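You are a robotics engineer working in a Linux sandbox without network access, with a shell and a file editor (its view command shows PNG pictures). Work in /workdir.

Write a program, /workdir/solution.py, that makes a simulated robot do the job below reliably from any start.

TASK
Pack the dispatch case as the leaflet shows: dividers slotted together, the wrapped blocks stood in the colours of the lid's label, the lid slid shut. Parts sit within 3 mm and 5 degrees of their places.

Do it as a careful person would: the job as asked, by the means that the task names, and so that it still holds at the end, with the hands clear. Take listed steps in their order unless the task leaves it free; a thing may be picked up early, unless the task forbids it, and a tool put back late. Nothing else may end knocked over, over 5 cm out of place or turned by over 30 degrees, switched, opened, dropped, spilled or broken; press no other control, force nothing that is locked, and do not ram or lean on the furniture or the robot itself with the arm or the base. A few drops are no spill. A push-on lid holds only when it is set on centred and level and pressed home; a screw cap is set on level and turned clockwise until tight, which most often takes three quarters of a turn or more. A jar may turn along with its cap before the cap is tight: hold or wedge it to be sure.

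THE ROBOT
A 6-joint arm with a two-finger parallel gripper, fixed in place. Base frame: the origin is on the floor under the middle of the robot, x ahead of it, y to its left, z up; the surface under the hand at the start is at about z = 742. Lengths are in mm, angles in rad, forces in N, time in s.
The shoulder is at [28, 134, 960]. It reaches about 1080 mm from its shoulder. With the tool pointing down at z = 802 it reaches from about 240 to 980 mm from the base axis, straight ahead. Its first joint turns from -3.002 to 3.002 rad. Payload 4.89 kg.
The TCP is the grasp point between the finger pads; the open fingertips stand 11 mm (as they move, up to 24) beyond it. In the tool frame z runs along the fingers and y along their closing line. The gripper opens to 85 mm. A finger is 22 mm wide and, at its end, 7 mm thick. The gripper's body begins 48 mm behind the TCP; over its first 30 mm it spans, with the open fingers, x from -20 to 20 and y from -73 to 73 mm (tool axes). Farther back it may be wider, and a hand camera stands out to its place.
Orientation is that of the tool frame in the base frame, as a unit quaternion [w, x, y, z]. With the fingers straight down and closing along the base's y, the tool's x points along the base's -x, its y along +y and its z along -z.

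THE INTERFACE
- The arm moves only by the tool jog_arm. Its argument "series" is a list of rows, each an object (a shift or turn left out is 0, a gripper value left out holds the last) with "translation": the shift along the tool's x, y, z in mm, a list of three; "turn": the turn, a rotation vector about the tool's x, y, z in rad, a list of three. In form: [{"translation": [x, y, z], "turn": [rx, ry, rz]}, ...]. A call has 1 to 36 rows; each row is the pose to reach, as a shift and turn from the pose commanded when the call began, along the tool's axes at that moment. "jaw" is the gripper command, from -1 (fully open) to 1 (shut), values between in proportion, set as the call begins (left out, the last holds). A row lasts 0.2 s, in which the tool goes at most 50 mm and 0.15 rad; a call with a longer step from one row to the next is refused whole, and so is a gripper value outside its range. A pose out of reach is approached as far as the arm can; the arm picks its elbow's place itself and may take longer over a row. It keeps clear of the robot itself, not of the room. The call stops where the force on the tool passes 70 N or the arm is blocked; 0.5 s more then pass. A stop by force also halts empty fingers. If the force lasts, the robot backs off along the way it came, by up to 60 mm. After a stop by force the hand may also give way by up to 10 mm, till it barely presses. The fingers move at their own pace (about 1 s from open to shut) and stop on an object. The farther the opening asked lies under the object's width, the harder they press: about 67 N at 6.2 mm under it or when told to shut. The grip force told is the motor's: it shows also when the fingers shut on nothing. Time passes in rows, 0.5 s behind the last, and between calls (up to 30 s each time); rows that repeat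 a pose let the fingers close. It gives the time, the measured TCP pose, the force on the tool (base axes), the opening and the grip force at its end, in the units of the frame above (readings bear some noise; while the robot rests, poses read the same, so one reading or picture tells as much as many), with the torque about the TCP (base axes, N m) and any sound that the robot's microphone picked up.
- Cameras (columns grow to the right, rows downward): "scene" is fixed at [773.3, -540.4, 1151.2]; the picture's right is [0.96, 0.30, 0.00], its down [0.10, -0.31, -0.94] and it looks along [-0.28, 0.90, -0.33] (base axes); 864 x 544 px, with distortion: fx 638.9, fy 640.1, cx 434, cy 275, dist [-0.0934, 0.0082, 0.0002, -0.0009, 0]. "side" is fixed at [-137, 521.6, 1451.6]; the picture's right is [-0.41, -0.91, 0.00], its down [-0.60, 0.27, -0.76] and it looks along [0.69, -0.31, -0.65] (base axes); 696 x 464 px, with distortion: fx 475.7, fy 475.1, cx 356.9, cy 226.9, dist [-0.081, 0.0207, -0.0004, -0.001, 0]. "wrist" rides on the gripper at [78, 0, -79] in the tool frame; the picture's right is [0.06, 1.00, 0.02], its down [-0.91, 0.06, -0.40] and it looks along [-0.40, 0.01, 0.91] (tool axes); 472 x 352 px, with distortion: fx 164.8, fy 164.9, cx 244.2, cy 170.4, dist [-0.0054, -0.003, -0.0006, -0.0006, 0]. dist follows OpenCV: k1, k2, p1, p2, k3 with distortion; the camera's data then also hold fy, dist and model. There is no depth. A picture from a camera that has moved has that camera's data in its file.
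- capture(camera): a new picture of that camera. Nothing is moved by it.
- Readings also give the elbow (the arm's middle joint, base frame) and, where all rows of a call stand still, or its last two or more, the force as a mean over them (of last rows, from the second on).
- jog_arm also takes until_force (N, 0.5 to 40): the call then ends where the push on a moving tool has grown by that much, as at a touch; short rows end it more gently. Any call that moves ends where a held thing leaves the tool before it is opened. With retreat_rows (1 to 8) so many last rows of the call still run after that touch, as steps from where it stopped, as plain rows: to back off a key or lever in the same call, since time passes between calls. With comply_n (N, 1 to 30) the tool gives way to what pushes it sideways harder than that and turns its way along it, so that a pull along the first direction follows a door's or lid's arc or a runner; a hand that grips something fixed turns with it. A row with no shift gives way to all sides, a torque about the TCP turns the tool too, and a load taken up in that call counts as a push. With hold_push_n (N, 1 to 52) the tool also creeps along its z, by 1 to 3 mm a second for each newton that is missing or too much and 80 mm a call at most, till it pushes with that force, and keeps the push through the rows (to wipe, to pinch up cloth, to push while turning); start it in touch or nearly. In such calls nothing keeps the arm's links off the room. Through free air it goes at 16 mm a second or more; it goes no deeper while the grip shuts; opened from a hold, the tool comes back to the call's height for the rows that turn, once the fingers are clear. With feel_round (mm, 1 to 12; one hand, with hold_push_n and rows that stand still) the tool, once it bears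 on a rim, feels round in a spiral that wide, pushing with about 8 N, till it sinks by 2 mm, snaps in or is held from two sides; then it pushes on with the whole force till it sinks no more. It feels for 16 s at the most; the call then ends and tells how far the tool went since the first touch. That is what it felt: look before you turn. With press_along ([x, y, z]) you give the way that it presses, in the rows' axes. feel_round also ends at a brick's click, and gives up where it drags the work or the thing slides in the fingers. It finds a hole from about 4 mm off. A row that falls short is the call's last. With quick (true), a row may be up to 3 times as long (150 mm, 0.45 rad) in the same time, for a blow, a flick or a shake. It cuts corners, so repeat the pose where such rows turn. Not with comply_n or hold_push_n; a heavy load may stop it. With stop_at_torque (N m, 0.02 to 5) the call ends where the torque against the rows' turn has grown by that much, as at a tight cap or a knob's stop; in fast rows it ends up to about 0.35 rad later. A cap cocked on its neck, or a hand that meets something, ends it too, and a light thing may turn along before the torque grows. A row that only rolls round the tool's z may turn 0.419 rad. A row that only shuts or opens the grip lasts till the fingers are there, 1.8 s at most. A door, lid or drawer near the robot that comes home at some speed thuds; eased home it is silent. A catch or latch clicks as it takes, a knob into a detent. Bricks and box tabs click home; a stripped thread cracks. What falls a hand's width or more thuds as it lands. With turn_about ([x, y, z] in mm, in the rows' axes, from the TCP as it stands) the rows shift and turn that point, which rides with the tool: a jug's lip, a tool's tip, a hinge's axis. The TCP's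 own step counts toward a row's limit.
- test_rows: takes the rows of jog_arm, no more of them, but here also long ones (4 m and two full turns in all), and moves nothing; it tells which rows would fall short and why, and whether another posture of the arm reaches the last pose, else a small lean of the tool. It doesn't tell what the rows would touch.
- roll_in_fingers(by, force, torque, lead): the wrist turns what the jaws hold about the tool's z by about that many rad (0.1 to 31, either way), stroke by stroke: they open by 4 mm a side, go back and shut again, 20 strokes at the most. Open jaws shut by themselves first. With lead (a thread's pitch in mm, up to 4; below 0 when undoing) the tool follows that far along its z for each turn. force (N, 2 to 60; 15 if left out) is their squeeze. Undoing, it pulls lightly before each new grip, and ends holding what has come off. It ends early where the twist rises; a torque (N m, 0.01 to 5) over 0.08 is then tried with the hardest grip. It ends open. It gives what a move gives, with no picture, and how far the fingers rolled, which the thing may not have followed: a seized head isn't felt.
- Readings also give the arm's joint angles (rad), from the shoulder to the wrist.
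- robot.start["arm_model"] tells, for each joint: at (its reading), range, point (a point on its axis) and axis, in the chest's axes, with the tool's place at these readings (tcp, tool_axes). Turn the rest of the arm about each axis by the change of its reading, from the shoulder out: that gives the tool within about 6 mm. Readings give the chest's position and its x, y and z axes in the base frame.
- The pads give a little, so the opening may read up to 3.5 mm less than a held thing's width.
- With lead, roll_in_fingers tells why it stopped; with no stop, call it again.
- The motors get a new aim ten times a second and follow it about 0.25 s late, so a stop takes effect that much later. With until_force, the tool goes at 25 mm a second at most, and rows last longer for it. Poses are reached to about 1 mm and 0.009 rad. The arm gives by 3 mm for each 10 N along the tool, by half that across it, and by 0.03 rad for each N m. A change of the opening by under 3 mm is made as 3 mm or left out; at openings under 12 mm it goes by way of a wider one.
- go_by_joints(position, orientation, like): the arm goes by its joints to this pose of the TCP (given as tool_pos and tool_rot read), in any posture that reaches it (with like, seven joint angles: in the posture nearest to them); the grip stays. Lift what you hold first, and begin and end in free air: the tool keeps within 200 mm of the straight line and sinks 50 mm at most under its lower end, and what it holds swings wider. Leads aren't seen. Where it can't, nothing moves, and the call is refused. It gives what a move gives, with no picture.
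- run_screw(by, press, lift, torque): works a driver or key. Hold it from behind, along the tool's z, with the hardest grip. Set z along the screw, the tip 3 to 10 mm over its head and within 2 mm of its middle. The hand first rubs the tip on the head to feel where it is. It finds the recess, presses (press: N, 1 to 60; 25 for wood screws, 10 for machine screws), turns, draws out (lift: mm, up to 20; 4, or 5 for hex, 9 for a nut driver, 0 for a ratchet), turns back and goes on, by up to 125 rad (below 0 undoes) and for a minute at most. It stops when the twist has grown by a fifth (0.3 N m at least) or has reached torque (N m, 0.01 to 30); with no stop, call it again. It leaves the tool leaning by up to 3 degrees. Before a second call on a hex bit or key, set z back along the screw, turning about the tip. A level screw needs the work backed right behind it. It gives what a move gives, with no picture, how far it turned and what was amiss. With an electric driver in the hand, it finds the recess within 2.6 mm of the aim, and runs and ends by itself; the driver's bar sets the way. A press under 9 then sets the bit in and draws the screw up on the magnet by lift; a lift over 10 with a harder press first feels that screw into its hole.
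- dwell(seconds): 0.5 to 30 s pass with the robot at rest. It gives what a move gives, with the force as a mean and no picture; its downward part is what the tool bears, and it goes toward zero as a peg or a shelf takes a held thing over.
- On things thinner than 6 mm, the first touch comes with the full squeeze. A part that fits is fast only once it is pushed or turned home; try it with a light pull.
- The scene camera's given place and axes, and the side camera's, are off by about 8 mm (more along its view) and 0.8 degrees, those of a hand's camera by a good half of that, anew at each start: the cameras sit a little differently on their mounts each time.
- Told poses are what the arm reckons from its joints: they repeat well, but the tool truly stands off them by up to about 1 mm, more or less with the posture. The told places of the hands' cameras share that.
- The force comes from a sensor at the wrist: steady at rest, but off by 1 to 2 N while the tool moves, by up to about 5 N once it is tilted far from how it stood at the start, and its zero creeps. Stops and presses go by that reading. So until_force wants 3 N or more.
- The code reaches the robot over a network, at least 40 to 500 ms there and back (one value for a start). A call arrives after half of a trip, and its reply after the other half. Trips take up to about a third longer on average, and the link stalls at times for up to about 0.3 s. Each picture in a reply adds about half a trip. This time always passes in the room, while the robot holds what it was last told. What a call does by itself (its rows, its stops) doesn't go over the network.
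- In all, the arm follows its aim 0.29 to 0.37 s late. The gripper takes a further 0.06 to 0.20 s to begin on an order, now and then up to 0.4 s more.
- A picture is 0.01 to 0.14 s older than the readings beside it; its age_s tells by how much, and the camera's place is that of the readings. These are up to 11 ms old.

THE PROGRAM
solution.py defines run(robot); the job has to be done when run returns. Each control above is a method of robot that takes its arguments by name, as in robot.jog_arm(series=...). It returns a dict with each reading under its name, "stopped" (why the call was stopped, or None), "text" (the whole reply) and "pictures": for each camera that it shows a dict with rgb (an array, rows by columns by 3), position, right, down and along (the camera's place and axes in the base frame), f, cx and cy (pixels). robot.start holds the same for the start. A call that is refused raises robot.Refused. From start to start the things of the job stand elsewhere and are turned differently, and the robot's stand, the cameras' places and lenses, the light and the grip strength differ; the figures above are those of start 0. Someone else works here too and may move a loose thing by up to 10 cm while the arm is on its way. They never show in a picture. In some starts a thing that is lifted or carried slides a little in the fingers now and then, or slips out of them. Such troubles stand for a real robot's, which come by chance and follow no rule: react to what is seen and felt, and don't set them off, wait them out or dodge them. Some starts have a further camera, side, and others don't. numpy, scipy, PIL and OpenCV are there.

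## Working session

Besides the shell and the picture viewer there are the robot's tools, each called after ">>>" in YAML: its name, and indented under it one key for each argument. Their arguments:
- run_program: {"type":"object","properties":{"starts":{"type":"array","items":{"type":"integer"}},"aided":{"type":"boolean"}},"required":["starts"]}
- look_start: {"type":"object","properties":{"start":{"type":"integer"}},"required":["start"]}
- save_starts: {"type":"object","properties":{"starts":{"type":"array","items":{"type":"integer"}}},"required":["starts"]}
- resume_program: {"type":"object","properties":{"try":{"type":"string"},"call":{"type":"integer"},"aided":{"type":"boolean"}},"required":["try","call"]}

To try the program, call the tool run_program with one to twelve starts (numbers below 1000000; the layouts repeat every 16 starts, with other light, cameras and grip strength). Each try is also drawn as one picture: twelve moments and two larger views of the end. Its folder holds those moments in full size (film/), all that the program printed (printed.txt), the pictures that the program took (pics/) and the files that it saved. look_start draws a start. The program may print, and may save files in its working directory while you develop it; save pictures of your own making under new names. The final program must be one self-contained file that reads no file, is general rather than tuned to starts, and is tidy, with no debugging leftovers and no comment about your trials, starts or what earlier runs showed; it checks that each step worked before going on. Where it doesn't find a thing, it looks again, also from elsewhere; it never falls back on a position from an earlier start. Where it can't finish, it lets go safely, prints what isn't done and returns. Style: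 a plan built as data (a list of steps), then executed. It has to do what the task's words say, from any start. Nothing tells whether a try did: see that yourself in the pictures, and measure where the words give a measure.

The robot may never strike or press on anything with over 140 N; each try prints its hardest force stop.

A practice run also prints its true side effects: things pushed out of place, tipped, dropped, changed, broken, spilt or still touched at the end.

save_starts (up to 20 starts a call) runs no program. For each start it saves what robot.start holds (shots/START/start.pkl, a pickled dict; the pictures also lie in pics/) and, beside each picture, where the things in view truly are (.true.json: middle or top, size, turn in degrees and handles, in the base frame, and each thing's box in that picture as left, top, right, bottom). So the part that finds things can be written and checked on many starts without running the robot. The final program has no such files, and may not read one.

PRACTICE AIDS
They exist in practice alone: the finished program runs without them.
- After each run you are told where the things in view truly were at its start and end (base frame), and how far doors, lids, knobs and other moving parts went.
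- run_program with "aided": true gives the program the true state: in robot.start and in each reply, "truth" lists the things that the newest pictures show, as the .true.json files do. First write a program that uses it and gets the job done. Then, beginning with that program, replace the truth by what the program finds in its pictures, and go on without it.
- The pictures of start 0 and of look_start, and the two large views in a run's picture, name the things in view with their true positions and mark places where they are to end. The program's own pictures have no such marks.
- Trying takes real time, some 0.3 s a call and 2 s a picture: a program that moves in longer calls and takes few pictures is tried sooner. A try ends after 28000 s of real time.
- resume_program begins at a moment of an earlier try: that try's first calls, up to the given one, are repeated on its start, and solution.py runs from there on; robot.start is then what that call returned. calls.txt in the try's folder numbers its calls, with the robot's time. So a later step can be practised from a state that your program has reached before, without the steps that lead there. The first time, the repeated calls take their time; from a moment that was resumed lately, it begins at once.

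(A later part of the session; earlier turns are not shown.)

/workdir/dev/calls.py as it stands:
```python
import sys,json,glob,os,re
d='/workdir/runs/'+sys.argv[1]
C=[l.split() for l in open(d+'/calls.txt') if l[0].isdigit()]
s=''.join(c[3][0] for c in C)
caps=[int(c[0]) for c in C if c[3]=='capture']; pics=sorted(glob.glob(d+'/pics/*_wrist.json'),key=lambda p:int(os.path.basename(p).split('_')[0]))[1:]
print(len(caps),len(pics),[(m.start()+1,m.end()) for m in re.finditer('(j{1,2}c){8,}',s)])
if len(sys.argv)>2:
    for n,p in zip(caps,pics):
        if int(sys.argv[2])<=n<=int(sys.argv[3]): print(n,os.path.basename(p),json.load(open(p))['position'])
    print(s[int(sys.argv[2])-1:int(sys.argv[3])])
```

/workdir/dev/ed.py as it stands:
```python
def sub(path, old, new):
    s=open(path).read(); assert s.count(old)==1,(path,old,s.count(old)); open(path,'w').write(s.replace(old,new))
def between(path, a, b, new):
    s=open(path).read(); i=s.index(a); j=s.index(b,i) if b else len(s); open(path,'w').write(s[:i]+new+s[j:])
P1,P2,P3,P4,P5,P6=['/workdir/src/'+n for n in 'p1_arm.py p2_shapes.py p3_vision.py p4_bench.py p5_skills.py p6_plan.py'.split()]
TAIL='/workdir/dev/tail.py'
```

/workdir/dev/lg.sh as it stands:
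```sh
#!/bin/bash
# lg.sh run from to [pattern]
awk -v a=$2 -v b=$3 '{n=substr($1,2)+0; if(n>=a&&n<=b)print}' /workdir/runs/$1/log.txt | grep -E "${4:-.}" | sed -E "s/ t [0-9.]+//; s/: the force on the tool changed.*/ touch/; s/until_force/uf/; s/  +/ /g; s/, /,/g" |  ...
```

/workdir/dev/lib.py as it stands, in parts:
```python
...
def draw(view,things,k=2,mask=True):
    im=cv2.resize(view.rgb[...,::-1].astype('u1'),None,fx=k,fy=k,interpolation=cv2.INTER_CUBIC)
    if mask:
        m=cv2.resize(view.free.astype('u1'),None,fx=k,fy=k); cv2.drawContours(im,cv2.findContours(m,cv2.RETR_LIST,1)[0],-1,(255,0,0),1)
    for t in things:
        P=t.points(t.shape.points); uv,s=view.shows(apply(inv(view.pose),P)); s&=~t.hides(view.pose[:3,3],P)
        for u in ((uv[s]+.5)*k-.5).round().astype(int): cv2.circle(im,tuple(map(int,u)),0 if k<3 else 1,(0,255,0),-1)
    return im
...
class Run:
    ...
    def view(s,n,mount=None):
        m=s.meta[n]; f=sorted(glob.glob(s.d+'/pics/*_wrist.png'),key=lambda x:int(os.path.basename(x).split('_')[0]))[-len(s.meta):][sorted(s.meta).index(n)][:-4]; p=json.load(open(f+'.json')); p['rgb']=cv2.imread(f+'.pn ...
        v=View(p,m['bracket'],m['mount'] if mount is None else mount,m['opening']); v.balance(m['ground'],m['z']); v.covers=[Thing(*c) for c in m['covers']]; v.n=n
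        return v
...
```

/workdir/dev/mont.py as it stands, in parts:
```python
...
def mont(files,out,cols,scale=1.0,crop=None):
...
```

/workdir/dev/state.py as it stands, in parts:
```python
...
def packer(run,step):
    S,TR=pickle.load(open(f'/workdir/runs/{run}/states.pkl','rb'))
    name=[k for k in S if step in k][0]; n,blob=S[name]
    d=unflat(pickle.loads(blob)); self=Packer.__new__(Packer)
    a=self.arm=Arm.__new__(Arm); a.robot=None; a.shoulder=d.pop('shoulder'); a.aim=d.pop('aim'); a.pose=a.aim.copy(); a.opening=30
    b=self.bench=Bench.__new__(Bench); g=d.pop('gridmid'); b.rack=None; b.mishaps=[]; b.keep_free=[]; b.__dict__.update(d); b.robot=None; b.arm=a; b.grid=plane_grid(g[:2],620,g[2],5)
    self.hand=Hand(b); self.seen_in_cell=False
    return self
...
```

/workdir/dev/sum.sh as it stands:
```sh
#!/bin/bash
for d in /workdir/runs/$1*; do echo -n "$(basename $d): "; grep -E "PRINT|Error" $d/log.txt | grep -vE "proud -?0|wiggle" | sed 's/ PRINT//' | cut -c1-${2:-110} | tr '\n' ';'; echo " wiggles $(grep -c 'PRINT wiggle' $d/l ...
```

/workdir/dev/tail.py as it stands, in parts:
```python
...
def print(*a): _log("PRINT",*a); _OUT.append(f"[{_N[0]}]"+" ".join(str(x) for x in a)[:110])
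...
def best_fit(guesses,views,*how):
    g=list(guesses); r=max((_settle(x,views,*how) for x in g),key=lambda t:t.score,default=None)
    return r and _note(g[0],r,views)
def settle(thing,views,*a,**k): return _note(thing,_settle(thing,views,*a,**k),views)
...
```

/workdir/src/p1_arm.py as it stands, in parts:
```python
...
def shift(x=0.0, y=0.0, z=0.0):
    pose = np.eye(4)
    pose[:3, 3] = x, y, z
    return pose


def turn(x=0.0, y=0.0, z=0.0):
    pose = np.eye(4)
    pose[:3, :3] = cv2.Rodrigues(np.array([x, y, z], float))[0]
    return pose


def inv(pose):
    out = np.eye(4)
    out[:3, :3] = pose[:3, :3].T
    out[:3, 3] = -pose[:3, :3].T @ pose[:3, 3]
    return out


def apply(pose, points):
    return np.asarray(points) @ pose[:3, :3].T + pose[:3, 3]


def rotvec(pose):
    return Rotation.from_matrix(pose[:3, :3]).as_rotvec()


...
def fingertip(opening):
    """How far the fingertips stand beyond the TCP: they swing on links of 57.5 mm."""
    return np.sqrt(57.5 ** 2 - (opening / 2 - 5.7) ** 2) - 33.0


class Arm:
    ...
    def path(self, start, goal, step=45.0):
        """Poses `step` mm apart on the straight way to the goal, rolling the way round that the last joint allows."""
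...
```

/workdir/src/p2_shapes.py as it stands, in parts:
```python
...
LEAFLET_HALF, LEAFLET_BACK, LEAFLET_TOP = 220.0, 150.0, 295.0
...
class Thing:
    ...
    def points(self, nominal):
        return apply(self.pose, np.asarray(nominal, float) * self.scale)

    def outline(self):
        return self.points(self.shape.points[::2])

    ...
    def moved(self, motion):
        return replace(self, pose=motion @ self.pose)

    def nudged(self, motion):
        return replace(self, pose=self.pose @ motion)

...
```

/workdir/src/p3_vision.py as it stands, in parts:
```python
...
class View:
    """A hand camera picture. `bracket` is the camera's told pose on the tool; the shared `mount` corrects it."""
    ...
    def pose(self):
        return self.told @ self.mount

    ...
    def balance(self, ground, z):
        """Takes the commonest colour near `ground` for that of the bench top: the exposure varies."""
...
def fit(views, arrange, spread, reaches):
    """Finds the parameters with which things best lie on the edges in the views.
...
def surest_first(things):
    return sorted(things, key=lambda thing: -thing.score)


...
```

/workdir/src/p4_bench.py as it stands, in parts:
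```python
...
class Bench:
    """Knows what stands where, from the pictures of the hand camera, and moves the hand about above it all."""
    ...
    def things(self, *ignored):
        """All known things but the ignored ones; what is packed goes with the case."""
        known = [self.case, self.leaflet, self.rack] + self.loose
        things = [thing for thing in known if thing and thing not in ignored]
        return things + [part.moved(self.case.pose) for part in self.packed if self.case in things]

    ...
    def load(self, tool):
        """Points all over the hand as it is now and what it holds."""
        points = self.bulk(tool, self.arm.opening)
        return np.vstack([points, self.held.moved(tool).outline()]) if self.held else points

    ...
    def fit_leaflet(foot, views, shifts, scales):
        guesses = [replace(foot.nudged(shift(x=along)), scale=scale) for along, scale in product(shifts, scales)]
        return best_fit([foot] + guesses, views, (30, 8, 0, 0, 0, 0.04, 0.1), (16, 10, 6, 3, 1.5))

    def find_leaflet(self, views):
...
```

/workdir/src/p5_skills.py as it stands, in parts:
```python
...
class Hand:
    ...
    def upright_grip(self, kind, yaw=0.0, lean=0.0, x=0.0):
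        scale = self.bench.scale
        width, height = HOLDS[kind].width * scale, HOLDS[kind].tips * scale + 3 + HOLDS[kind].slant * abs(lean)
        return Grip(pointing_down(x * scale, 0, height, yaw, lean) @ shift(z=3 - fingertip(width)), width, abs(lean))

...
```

View /workdir/dev/a.png

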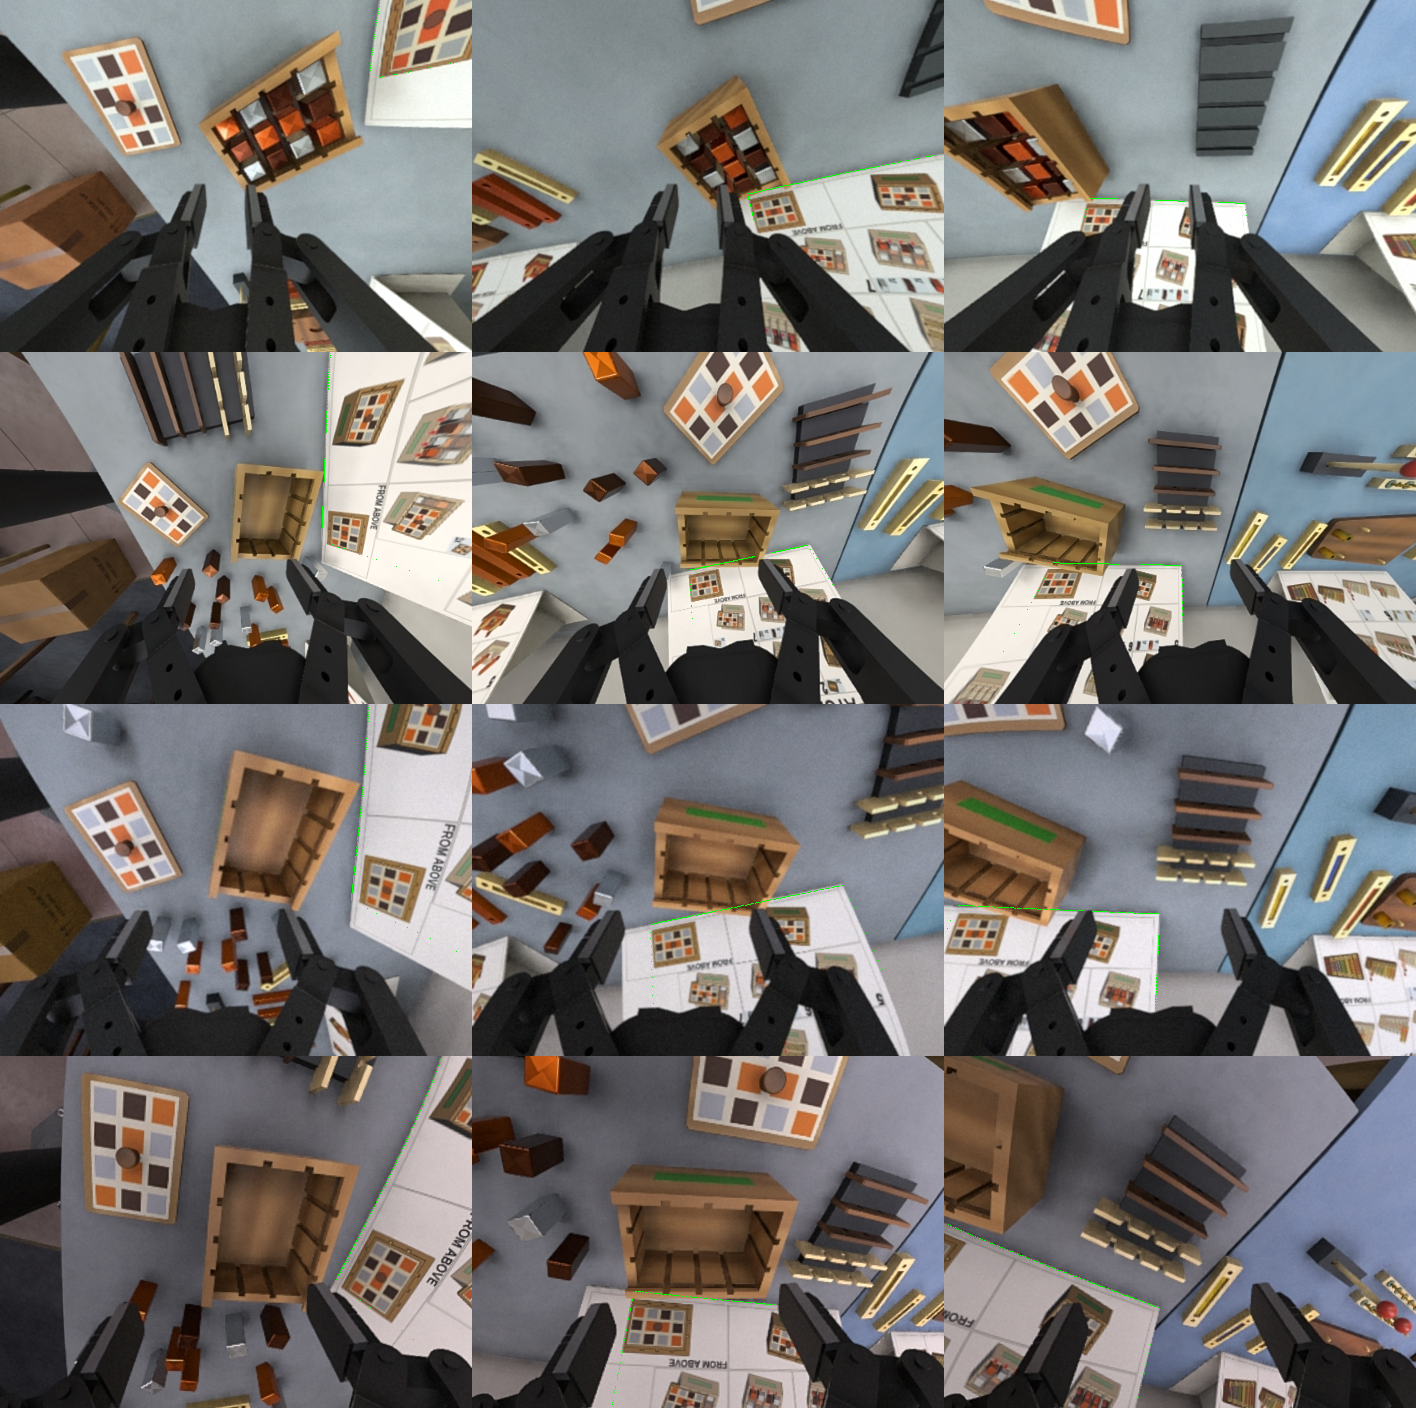

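```bash
cd /workdir/dev && cp -r ../src ../old/src_033 && cat > e8.py <<'E'
from ed import *
sub(P4,'''        guesses = [replace(foot.nudged(shift(x=along)), scale=scale) for along, scale in product(shifts, scales)]
        return best_fit([foot] + guesses, views, (30, 8, 0, 0, 0, 0.04, 0.1), (16, 10, 6, 3, 1.5))
''','''        """The leaflet, made as long as all good fits together: a printed border can pass for one of its ends."""
        guesses = [replace(foot.nudged(shift(x=along)), scale=scale) for along, scale in product(shifts, scales)]
        fits = [settle(guess, views, (30, 8, 0, 0, 0, 0.04, 0.1), (16, 10, 6, 3, 1.5)) for guess in [foot] + guesses]
        best = surest_first(fits)[0]
        along = [apply(inv(best.pose), fit.outline())[:, 0] for fit in fits if fit.score > best.score - 0.06]
        middle, half = (np.min(along) + np.max(along)) / 2, np.ptp(along) / 2
        return replace(best.nudged(shift(x=middle)), scale=half / LEAFLET_HALF)
''')
E
python3 e8.py; cat > t28.py <<'E'
from state import *
runs=sorted([os.path.basename(d) for d in glob.glob('/workdir/runs/0[23]*') if os.path.exists(d+'/states.pkl') and os.path.exists(d+'/pics')],key=lambda n:(int(n.split('start')[1])%16,n))
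seen=set()
for name in runs[::-1]:
    st=int(name.split('start')[1])
    if st in seen: continue
    try:
        R=Run(name); P=packer(name,'long divider 1'); b=P.bench
        V=[R.view(n) for n in [n for n in sorted(R.meta) if n<=32][-9:]]
    except Exception as e: continue
    seen.add(st); out=[]
    f=b.leaflet
    for k in range(3):
        e=f.points([(-220,0,0),(220,0,0)])@f.pose[:3,0]; out.append(f"{e.round()} {f.score:.2f}")
        f=Bench.fit_leaflet(f,V,(-70, -35, 0, 35, 70), (0.87, 1.0))
    print(st%16,name,*out,flush=True)
E
timeout 550 python3 t28.py
```

```text
15 027_start31 [ 69. 480.] 0.82 [ 53. 493.] 0.48 [ 42. 487.] 0.48
14 025_start14 [-169.  265.] 0.80 [-215.  266.] 0.73 [-169.  266.] 0.73
13 025_start13 [170. 579.] 0.89 [171. 579.] 0.86 [171. 579.] 0.86
12 024_start12 [-49. 361.] 0.88 [-50. 361.] 0.77 [-50. 361.] 0.77
11 030_start11 [-41. 398.] 0.84 [-42. 398.] 0.77 [-42. 398.] 0.77
11 027_start27 [-41. 332.] 0.84 [-42. 398.] 0.83 [-42. 398.] 0.83
10 030_start10 [142. 572.] 0.85 [142. 573.] 0.88 [142. 573.] 0.88
10 027_start26 [140. 570.] 0.77 [140. 570.] 0.85 [140. 570.] 0.85
9 029_start9 [-64. 277.] 0.82 [-66. 337.] 0.71 [-65. 338.] 0.70
9 027_start41 [-63. 278.] 0.78 [-64. 341.] 0.77 [-64. 341.] 0.77
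8 031_start8 [-482.  -97.] 0.86 [-482.  -28.] 0.88 [-482.  -28.] 0.88
7 033_start2119 [  4. 371.] 0.72 [  2. 439.] 0.63 [  2. 439.] 0.63
7 029_start7 [  2. 438.] 0.87 [  2. 437.] 0.84 [  2. 437.] 0.84
6 033_start2102 [-144.  300.] 0.86 [-224.  297.] 0.78 [-237.  297.] 0.78
6 031_start70 [-97. 300.] 0.87 [-170.  302.] 0.86 [-215.  302.] 0.86
6 031_start6 [-106.  301.] 0.92 [-122.  303.] 0.64 [-159.  303.] 0.64
6 024_start22 [-106.  302.] 0.87 [-180.  300.] 0.76 [-200.  300.] 0.76
5 031_start37 [240. 668.] 0.73 [240. 667.] 0.75 [240. 667.] 0.75
5 030_start5 [240. 668.] 0.78 [244. 670.] 0.73 [244. 670.] 0.73
5 027_start21 [240. 667.] 0.84 [241. 667.] 0.86 [241. 667.] 0.86
4 033_start2068 [ 37. 429.] 0.80 [ 36. 432.] 0.72 [ 36. 434.] 0.72
4 031_start4 [ 37. 428.] 0.72 [ 36. 430.] 0.69 [ 36. 430.] 0.69
3 031_start3 [-43. 351.] 0.78 [-45. 349.] 0.68 [-45. 349.] 0.68
3 027_start19 [-43. 351.] 0.81 [-39. 360.] 0.70 [-39. 360.] 0.70
3 024_start35 [-43. 291.] 0.80 [-44. 352.] 0.74 [-45. 352.] 0.74
2 030_start2 [ 12. 444.] 0.79 [ 10. 444.] 0.80 [-18. 444.] 0.80
2 027_start18 [ 15. 445.] 0.88 [ -8. 444.] 0.80 [  1. 443.] 0.80
1 029_start1 [-106.  336.] 0.83 [-105.  337.] 0.84 [-105.  337.] 0.84
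0 030_start0 [ 20. 468.] 0.76 [ 20. 469.] 0.73 [ 20. 469.] 0.73
```

```bash
cd /workdir && dev/lg.sh 033_start2102 650 700 "fit|find_grooves|enter_lid|correct|error|PRINT" 160 | head -60; echo; for r in runs/03[13]*; do echo "$(basename $r) lid: $(grep 'fit check_held lid' $r/log.txt | awk '{print $NF}' | tr '\n' ' ')"; done; echo; cat runs/0{25,26,27,31,33}*/log.txt | grep -E 'fit check_held (long|short)' | awk '{print int($NF*20)/20}' | sort -n | uniq -c | tr '\n' ';'; echo;  cat runs/0{25,26,27,31,33}*/log.txt | grep -E 'fit check_held lid' | awk '{print int($NF*20)/20}' | sort -n | uniq -c | tr '\n' ';'; echo; cat runs/0{25,26,27,31,33}*/log.txt | grep -E 'fit check_held block' | awk '{print int($NF*20)/20}' | sort -n | uniq -c | tr '\n' ';'
```

```text
[654] fit inspect case [279.28 638.37 746.52] 101.6 d [0.13 0.11 0. ] [ 0. 0. -1.] sc 0.88
[664] fit find_case case [304.55 637.81 746.52] 76.1 d [-0.52 0.21 0. ] [ 0. 0. 14.] sc 0.88
[670] fit inspect lid [191.71 450.22 746.52] -8.6 d [-0.2 0.01 0. ] [ 0. 0. -1.] sc 0.93
[676] fit check_case case [304.48 638.16 746.52] 76.1 d [0.32 0.15 0. ] [0. 0. 0.] sc 0.86
[676] fit check_held lid [340.47 783.87 843.45] 76.4 d [1.78 0.5 0.42] [ 21. -87. 8.] sc 0.89
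[676] error [-1.97 0.77 29.29] [20.39 88.97 3.84]
[677] correct 194 10 {'uf': 6} [339.8,784.5,848.9] F [1.13,-1.07,1.26] T [0.08,0.14,0.01] op 20.1 75.7 
[678] fit check_case case [304.22 637.89 746.52] 76.1 d [-0.32 0.19 0. ] [ 0. 0. -0.] sc 0.86
[678] fit check_held lid [338.4 781.66 815.9 ] 77.4 d [0.06 1.19 0.84] [-19. -64. 19.] sc 0.28
[678] error [-0.94 -2.47 1.72] [-38.46 -17.74 18.11]
[679] correct 194 3 {'uf': 6} [342.0,785.0,846.6] F [0.76,-0.18,-0.8] T [0.02,0.13,0.0] op 20.1 76.4 
[680] fit check_case case [304.4 638.06 746.52] 76.1 d [ 0.2 -0.14 0. ] [0. 0. 0.] sc 0.88
[680] fit check_held lid [339.51 782.32 815.3 ] 76.4 d [-0.78 1.35 2.47] [ 10. -37. 22.] sc 0.28
[680] error [0.26 0.18 1.04] [ 20.24 -33.85 6.05]
[681] correct 194 3 {'uf': 6} [341.7,784.5,845.7] F [0.55,0.18,-0.16] T [0.0,0.07,0.0] op 20.1 76.0 
[682] fit check_case case [304.47 638.12 746.52] 76.2 d [ 0.07 -0.05 0. ] [0. 0. 1.] sc 0.83
[682] fit check_held lid [340.35 783.56 813.09] 76.1 d [-0.11 1.29 1.43] [ -8. -55. 26.] sc 0.26
[682] error [-0.08 -0.37 -1. ] [-14.5 22.08 -1.98]
[683] correct 194 3 {'uf': 6} [342.0,785.0,846.4] F [0.43,0.12,-0.59] T [-0.01,0.07,-0.01] op 20.1 74.9 
[684] find_grooves 1730 11 {'uf': 4} [339.5,773.9,847.2] F [1.63,2.36,0.45] T [-0.05,0.15,0.06] op 20.1 75.4 
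[685] fit check_case case [304.24 636.75 746.52] 75.9 d [-1.38 -0.1 0. ] [ 0. 0. -5.] sc 0.84
[685] fit check_held lid [337.46 772.54 813.73] 76.1 d [0.14 1.21 0.71] [-29. -78. 23.] sc 0.29
[686] enter_lid 1751 5 {'uf': 6} [337.4,763.9,846.3] F [1.37,2.67,0.2] T [-0.09,0.12,-0.05] op 20.1 75.6 
[687] enter_lid 1751 7 {'uf': 6} [331.9,744.8,846.2] F [0.97,0.74,-0.61] T [0.06,0.14,0.0] op 20.1 75.7 
[688] enter_lid 1751 7 {'uf': 6} [327.2,725.0,846.5] F [0.59,2.35,0.05] T [-0.13,0.06,0.0] op 20.1 75.4 
[689] enter_lid 1751 8 {'uf': 6} [321.4,700.7,846.4] F [0.42,1.26,-0.03] T [0.09,0.03,-0.03] op 20.1 75.8 
[691] enter_lid 1756 4 [321.1,700.5,886.6] F [0.4,-0.3,0.3] T [0.05,0.04,-0.04] op 28.1 0.1 
[693] fit find_case case [285.12 563.86 746.52] 75.6 d [-72.45 0.82 0. ] [0. 0. 4.] sc 0.89
[693] fit lid_gap lid [284.97 566.65 816.01] 76.0 d [-2. 0.84 1.85] [ 12. -36. 7.] sc 0.45
[693] PRINT lid inf
[693] PRINT enter the lid in its grooves: the check failed

031_start3 lid: 0.9 0.91 0.93 
031_start37 lid: 0.9 0.91 0.92 0.92 0.91 0.93 
031_start4 lid: 0.85 0.84 0.85 0.86 0.85 0.86 0.86 0.85 0.87 
031_start6 lid: 0.86 0.89 0.92 
031_start70 lid: 0.89 0.9 0.93 
031_start8 lid: 0.85 0.87 0.9 
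033_start2068 lid: 0.86 0.86 0.88 
033_start2102 lid: 0.89 0.28 0.28 0.26 0.29 0.86 0.89 0.91 
033_start2119 lid: 0.91 0.89 0.92 

      1 0.25;      3 0.3;     15 0.35;     33 0.4;     34 0.45;     45 0.5;     28 0.55;     22 0.6;     24 0.65;     27 0.7;     38 0.75;      8 0.8;      1 0.85;
      4 0.25;      4 0.8;     41 0.85;     36 0.9;
      3 0.35;     18 0.4;     35 0.45;     58 0.5;    146 0.55;    176 0.6;    177 0.65;    125 0.7;     61 0.75;     21 0.8;      2 0.85;
```

```bash
cd /workdir && grep -H SLID runs/0*/log.txt | sed 's#runs/##; s#/log.txt:# #' | grep -E "block|lid" | cut -c1-90 | head -70; python3 dev/calls.py 032_start2068 440 470
```

```text
019_start10 [206] PRINT SLID block [-0.4  0.2 27.5] 0
019_start10 [247] PRINT SLID block [ 0.5 -0.  12. ] 0
019_start10 [285] PRINT SLID block [-1.1  0.1 13.5] 0
019_start10 [364] PRINT SLID block [ 0.1  0.1 10.8] 0
019_start10 [442] PRINT SLID block [-0.1  0.5 13. ] 0
019_start10 [483] PRINT SLID block [-0.2 -0.9 13.3] 0
019_start10 [565] PRINT SLID block [ 0.3  0.5 29.5] 0
019_start10 [632] PRINT SLID block [-0.1 -0.1 12.9] 0
019_start10 [701] PRINT SLID block [-0.8 -0.4 13. ] 0
019_start10 [768] PRINT SLID block [-0.3  0.5 17.3] 0
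019_start11 [238] PRINT SLID block [-1.7  0.  29.7] 0
019_start11 [277] PRINT SLID block [-1.5  2.  11.2] 0
019_start11 [316] PRINT SLID block [ 0.2  0.6 11.7] 0
019_start11 [355] PRINT SLID block [-0.1  0.4 16. ] 0
019_start11 [394] PRINT SLID block [ 1.3 -0.5 12.9] 0
019_start11 [473] PRINT SLID block [ 0.7  0.3 11.4] 0
019_start11 [513] PRINT SLID block [-0.3 -0.3 12.1] 0
019_start11 [553] PRINT SLID block [ 0.3  0.4 29.8] 0
019_start11 [592] PRINT SLID block [ 0.4  0.2 11.8] 0
019_start11 [671] PRINT SLID block [ 0.2  0.1 17.6] 0
019_start2 [237] PRINT SLID block [ 1.4 -0.8 30.5] 0
019_start2 [277] PRINT SLID block [ 0.3 -0.1 11. ] 0
019_start2 [314] PRINT SLID block [ 0.   0.  11.5] 0
019_start2 [352] PRINT SLID block [-1.1  0.2 17. ] 0
019_start2 [391] PRINT SLID block [-0.5 -0.5 10.1] 0
019_start2 [431] PRINT SLID block [-0.4  0.2  9.5] 0
019_start2 [471] PRINT SLID block [ 0.2 -0.5 10.4] 0
019_start2 [510] PRINT SLID block [ 0.5 -1.6 12.2] 0
019_start2 [589] PRINT SLID block [ 0.2  1.6 10.7] 0
019_start2 [656] PRINT SLID block [ 1.3 -1.3 12.5] 0
019_start3 [204] PRINT SLID block [-1.1 -0.1 29.8] 0
019_start3 [243] PRINT SLID block [ 0.2 -0.2 11.5] 0
019_start3 [282] PRINT SLID block [-1.4  0.1 11.2] 0
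019_start3 [322] PRINT SLID block [-0.1 -0.2 15.6] 0
019_start3 [361] PRINT SLID block [ 0.   0.4 11.6] 0
019_start3 [401] PRINT SLID block [-0.8  0.3 11.6] 0
019_start3 [440] PRINT SLID block [ 0.7 -0.3 11.7] 0
019_start3 [509] PRINT SLID block [-0.7 -0.2 12.6] 0
019_start5 [224] PRINT SLID block [ 0.  -0.6 29.1] 0
019_start5 [264] PRINT SLID block [ 0.5  0.2 11.5] 0
019_start5 [305] PRINT SLID block [ 0.2 -0.3 11.1] 0
019_start5 [345] PRINT SLID block [-0.4  0.2 17.9] 0
019_start5 [385] PRINT SLID block [-0.4  0.2 11.1] 0
019_start5 [422] PRINT SLID block [-0.8 -0.1 11.9] 0
019_start5 [453] PRINT SLID block [-0.3 -0.7 -2. ] 0
019_start5 [491] PRINT SLID block [ 0.2 -0.2 11.6] 0
019_start5 [529] PRINT SLID block [-0.2 -0.2 11.8] 0
019_start5 [636] PRINT SLID block [ 0.4 -0.1 11.9] 0
019_start5 [705] PRINT SLID block [-0.2 -0.1 11.2] 0
019_start6 [210] PRINT SLID block [-0.9  1.1 29.4] 0
019_start6 [236] PRINT SLID block [ 1.3 -0.6  0.2] 1
019_start6 [252] PRINT SLID block [ 0.6 -0.4 14. ] 0
019_start6 [291] PRINT SLID block [ 2.  -0.6 11.1] 0
019_start6 [372] PRINT SLID block [ 0.7  1.  12.7] 0
019_start6 [414] PRINT SLID block [ 0.2  1.2 12. ] 0
019_start6 [457] PRINT SLID block [ 0.   1.4 11.4] 0
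019_start6 [494] PRINT SLID block [ 0.1  1.9 11.7] 0
019_start6 [536] PRINT SLID block [ 0.5 -0.3 28.3] 0
019_start6 [580] PRINT SLID block [ 1.3 -0.4 12. ] 0
019_start6 [624] PRINT SLID block [ 0.2 -1.1 10.2] 0
019_start9 [201] PRINT SLID block [-0.1  0.2 28.5] 0
019_start9 [238] PRINT SLID block [-0.8  0.3 10.8] 0
019_start9 [276] PRINT SLID block [-0.4  0.9 11. ] 0
019_start9 [314] PRINT SLID block [-0.2  0.2 15.8] 0
019_start9 [352] PRINT SLID block [ 0.2  0.4 12.1] 0
019_start9 [389] PRINT SLID block [-0.2  0.1 10.6] 0
019_start9 [427] PRINT SLID block [-0.7 -0.1  9.4] 0
019_start9 [465] PRINT SLID block [ 0.5 -0.  10.2] 0
019_start9 [540] PRINT SLID block [-0.5 -0.2 11.1] 0
019_start9 [605] PRINT SLID block [-0.3  0.7  9.7] 0
191 191 [(1, 34), (427, 446), (453, 480), (674, 765)]
440 487_wrist.json [405.9, 495.8, 1002.7]
442 489_wrist.json [228.0, 489.6, 1003.5]
444 491_wrist.json [40.0, 489.7, 1004.2]
446 493_wrist.json [85.0, 468.9, 960.7]
455 503_wrist.json [194.6, 465.0, 951.8]
457 505_wrist.json [84.4, 467.8, 952.3]
460 508_wrist.json [-103.7, 601.9, 1017.2]
462 510_wrist.json [109.3, 571.0, 1017.1]
464 512_wrist.json [313.3, 537.3, 1015.4]
466 514_wrist.json [497.9, 513.1, 1014.5]
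468 516_wrist.json [681.9, 494.9, 1013.9]
470 518_wrist.json [705.2, 500.7, 1001.5]
cjcjcjcdddjjjjjcjcjjcjcjcjcjcjc
```

```bash
cd /workdir && grep -H "\] SLID" runs/0*/log.txt | sed 's#runs/##; s#/log.txt:# #' | grep -E "block|lid" | grep -vE "^0(28|29|30)" | cut -c1-90 | head -40; grep -H "\] SLID" runs/0*/log.txt | sed 's#runs/##; s#/log.txt:# #' | grep -vE "block|lid" | grep -vE "^0(28|29|30)" | cut -c1-90 | head -40; cat runs/032_start2068/printed.txt
```

```text
022_start35 [171] SLID block [-1.2 -0.8 -0.3] 0
023_start35 [410] SLID block [-0.8 -1.3  1.1] 0
024_start35 [409] SLID block [-0.5 -1.4  1. ] 0
025_start0 [339] SLID block [ 1.3  0.2 -1.1] 0
027_start18 [558] SLID block [-0.9  0.4 -0.5] 3
027_start26 [476] SLID block [-0.8  0.2 -3.7] 0
027_start26 [541] SLID block [-0.4  0.5 -3.5] 0
027_start26 [607] SLID block [-2.1 -0.2 -3.3] 0
027_start26 [672] SLID block [-0.5  0.1 -3.4] 1
027_start27 [390] SLID block [ 0.6  0.  -4.4] 1
027_start27 [406] SLID block [ 0.1  0.3 -4.3] 8
027_start27 [414] SLID block [ 0.  -0.  -4.1] 1
022_start35 [114] SLID short [ 1.2 -0.5  0.4] 0
022_start35 [142] SLID short [ 1.3  0.1 -0.3] 0
022_start37 [52] SLID long [ 1.1 -0.5 12.3] 0
022_start37 [57] SLID long [-1.6 -0.1 12. ] 1
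022_start37 [58] SLID long [ 0.7  3.1 12.4] 0
022_start37 [59] SLID long [-1.9  2.  12.2] 0
022_start37 [60] SLID long [ 1.2  2.9 12.3] 0
022_start6 [46] SLID long [ 17.1   5.4 131.1] 90
022_start6 [89] SLID long [ 0.3  1.5 -0.6] 0
022_start6 [105] SLID short [ 0.5  1.4 -0.5] 0
022_start6 [119] SLID long [-46.3   3.8  42.9] 90
022_start6 [120] SLID long [-98.6   7.9  95.2] 90
022_start6 [218] SLID short [ 1.3  0.9 -0.2] 0
023_start35 [50] SLID long [-0.  -0.9  2.8] 0
023_start35 [116] SLID short [1.6 0.1 1. ] 0
023_start6 [46] SLID long [-0.6  1.6  0.2] 0
023_start6 [68] SLID long [ 0.3  1.6 -0.4] 1
023_start6 [145] SLID short [-1.  -0.1  7.6] 8
023_start6 [147] SLID short [-1.9  0.4  6.6] 12
023_start6 [169] SLID short [-2.5  1.4  8.3] 21
023_start6 [177] SLID short [-2.1 -0.6 11.8] 13
023_start6 [185] SLID short [-2.1  0.3 11.1] 16
023_start6 [187] SLID short [-5.7 -0.8 12.3] 28
023_start6 [190] SLID short [-9.9 -0.3 12.7] 38
023_start6 [209] SLID short [-12.5   0.4  11.9] 38
023_start6 [211] SLID short [-9.7  1.4 12.7] 45
023_start6 [219] SLID short [-10.4   1.2  12.2] 37
023_start6 [224] SLID short [-8.9 -1.2 11.9] 35
023_start6 [234] SLID short [-9.5  1.5 12.2] 44
023_start6 [242] SLID short [-9.3  1.1 11.9] 35
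023_start6 [257] SLID short [-8.6  1.  12.6] 43
023_start6 [265] SLID short [-8.6  1.2 14.6] 34
023_start6 [268] SLID short [-8.1  1.4 15.1] 31
023_start6 [272] SLID short [-8. -1. 15.] 31
023_start6 [280] SLID short [-7.9  1.8 14.8] 40
023_start6 [288] SLID short [-8.3  1.5 14.1] 32
023_start6 [291] SLID short [-6.7  1.  14.2] 28
023_start6 [296] SLID short [-6.1  0.8 13.6] 25
023_start8 [122] SLID long [  0.3  26.7 130. ] 0
024_start35 [135] SLID short [ 1.1 -0.7  0.8] 1
stand block 3 of row 2: the block doesn't go in
stand block 3 of row 2: the part is not where it was
stand block 4 of row 3: no such part is to be seen
The case is packed and shut.
```

```bash
cd /workdir && dev/sum.sh 027_start2; dev/lg.sh 027_start26 455 478 "fit|stand_block|correct|error|PRINT|SLID|INHAND|grasp|lift" 160 | head -30; cat dev/calls.py; ls runs/032_start2068/pics | sed -n 1,400p | grep -E "^4[4-7].*png" | tr '\n' ' '; sed -n 405,428p runs/032_start2068/calls.txt | cut -c1-150
```

```text
027_start21: [775] lid [57.4  0.  -0.2] 0.91 0.69;[777] lid [57.4  0.  -0.2] 0.91 0.7;[784] lid [ 0.5  0.9 -0.5] 0.94 0.69;[784] The case is packed and shut.; wiggles 8
027_start26: [736] lid [59.6 -1.   0.1] 0.89 0.68;[738] lid [59.6 -1.   0.1] 0.9 0.68;[745] lid [ 0.5 -0.7 -0.3] 0.92 0.73;[745] The case is packed and shut.; wiggles 1
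027_start27: [129] slot in short divider 3: no such part is to be seen;[391] stand block 2 of row 2: the block doesn't go in;[709] lid [57.6  0.6 -0.3] 0.91 0.62;[711] lid [57.6  0.6 -0.4] 0.91 0.62;[718] lid [ 0.5  0.6 -0.5] 0.94 0.69;[718] The case is packed and shut.; wiggles 2
[455] grasp 1185 4 [667.5,688.3,826.1] F [0.4,1.3,-0.7] T [-0.15,0.04,-0.02] op 36.5 0.1 
[456] grasp 1185 6 {'uf': 6} [667.8,688.2,801.7] F [0.2,1.6,-0.8] T [-0.16,0.01,-0.04] op 36.5 0.1 
[463] INHAND [-0.88 0.33 -1.03] 0
[466] lift 1196 3 [667.9,688.3,822.2] F [-0.1,1.7,-1.6] T [-0.17,-0.04,-0.05] op 24.3 2.4 
[474] fit check_held block silver [610.31 632.38 801.09] -134.9 d [-0.2 -0. 0.37] [-0. 18. 0.] sc 0.74
[476] SLID block [-0.8 0.2 -3.7] 0
import sys,json,glob,os,re
d='/workdir/runs/'+sys.argv[1]
C=[l.split() for l in open(d+'/calls.txt') if l[0].isdigit()]
s=''.join(c[3][0] for c in C)
caps=[int(c[0]) for c in C if c[3]=='capture']; pics=sorted(glob.glob(d+'/pics/*_wrist.json'),key=lambda p:int(os.path.basename(p).split('_')[0]))[1:]
print(len(caps),len(pics),[(m.start()+1,m.end()) for m in re.finditer('(j{1,2}c){8,}',s)])
if len(sys.argv)>2:
    for n,p in zip(caps,pics):
        if int(sys.argv[2])<=n<=int(sys.argv[3]): print(n,os.path.basename(p),json.load(open(p))['position'])
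    print(s[int(sys.argv[2])-1:int(sys.argv[3])])
454_wrist.png 459_wrist.png 464_wrist.png 474_wrist.png 476_wrist.png 479_wrist.png 405 749.4 s dwell
406 750.6 s dwell
407 754.4 s jog_arm
408 754.7 s capture
409 756.1 s dwell
410 757.4 s dwell
411 758.5 s dwell
412 760.5 s jog_arm
413 760.7 s capture
414 762.1 s dwell
415 763.3 s dwell
416 764.5 s dwell
417 769.8 s jog_arm
418 770.0 s capture
419 771.2 s dwell
420 772.5 s dwell
421 773.7 s dwell
422 776.0 s jog_arm
423 777.1 s jog_arm
424 778.3 s dwell
425 779.5 s dwell
426 780.7 s dwell
427 784.8 s jog_arm
428 785.0 s capture
```

```bash
cd /workdir/dev && cat > t29.py <<'E'
from state import *
R=Run('033_start2068'); m=R.meta[max(R.meta)]; P=packer('033_start2068','block 3 of row 2'); b=P.bench
def view(k):
    f=f'/workdir/runs/032_start2068/pics/{k}_wrist'; p=json.load(open(f+'.json')); p['rgb']=cv2.imread(f+'.png')[...,::-1]
    v=View(p,m['bracket'],m['mount'],24.3); v.balance(m['ground'],m['z']); v.covers=b.things(b.leaflet); return v
def wide(held,v,op=24.3):
    pads=shift(z=fingertip(op)-6)
    def fitted(g,play): return settle(g.moved(v.tool),[v],play,(6,4,2.5,1.5),inv(g.pose)@pads).moved(inv(v.tool))
    s0=fitted(held,(1,0,1,0,0.02,0,0))
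    fs=surest_first([fitted(held.moved(pads@shift(x,0,z)@turn(y=t)@inv(pads)),(2,0,2,0,0.06,0,0)) for x,z,t in product((0,),(-6,0,6),(-0.36,-0.24,-0.12,0,0.12,0.24,0.36))])
    def d(f):
        e=inv(pads)@f.pose@inv(held.pose)@pads; return f"{e[[0,2],3].round(1)} {rotvec(e)[1]:.2f} sc {f.score:.2f}"
    return s0,fs,d
if __name__=='__main__':
    g=P.hand.upright_grip('block'); held=Thing('block',inv(g.pose),b.scale); ims=[]
    for k in (454,459,464,474,476):
        v=view(k); t=time.time(); s0,fs,d=wide(held,v); print(k,d(s0),'|',*[d(f) for f in fs[:4]],round(time.time()-t,1))
        for f in (s0,fs[0]): ims.append(draw(v,[f.moved(v.tool)],4,False)[80*4:240*4,180*4:300*4])
    mont(ims[::2]+ims[1::2],'/workdir/dev/a.png',5)
E
python3 t29.py
```

```text
454 [ 0.2 -0.3] -0.00 sc 0.57 | [-1.1  0.2] 0.04 sc 0.58 [-1.1  0.1] 0.03 sc 0.58 [ 0.9 -0.9] -0.01 sc 0.57 [ 0.4 -0.5] -0.00 sc 0.57 0.3
459 [ 1.  -0.5] 0.05 sc 0.48 | [-0.3 -0.4] 0.10 sc 0.65 [ 0.3 -1.2] 0.09 sc 0.63 [ 0.4 -1.2] 0.09 sc 0.63 [ 0.6 -0.7] -0.01 sc 0.60 0.3
464 [1.1 1.7] 0.00 sc 0.25 | [-3.6 -6. ] -0.04 sc 0.46 [-3.3 -6.5] -0.02 sc 0.44 [-3.4 -6.1] -0.09 sc 0.44 [-0.5 -7.5] -0.36 sc 0.39 0.2
474 [-2.5 -1.5] -0.07 sc 0.36 | [-0.4 -9.7] -0.04 sc 0.62 [ -0. -10.] -0.04 sc 0.62 [-1.2 -9.1] -0.02 sc 0.61 [ 1.  -1.2] -0.15 sc 0.45 0.2
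476 [-3.4 -2.7] -0.04 sc 0.33 | [-0.8 -9.8] -0.03 sc 0.55 [-1.  -9.7] -0.02 sc 0.55 [-1.4 -9.4] -0.02 sc 0.55 [0.  5.9] -0.20 sc 0.37 0.2
```

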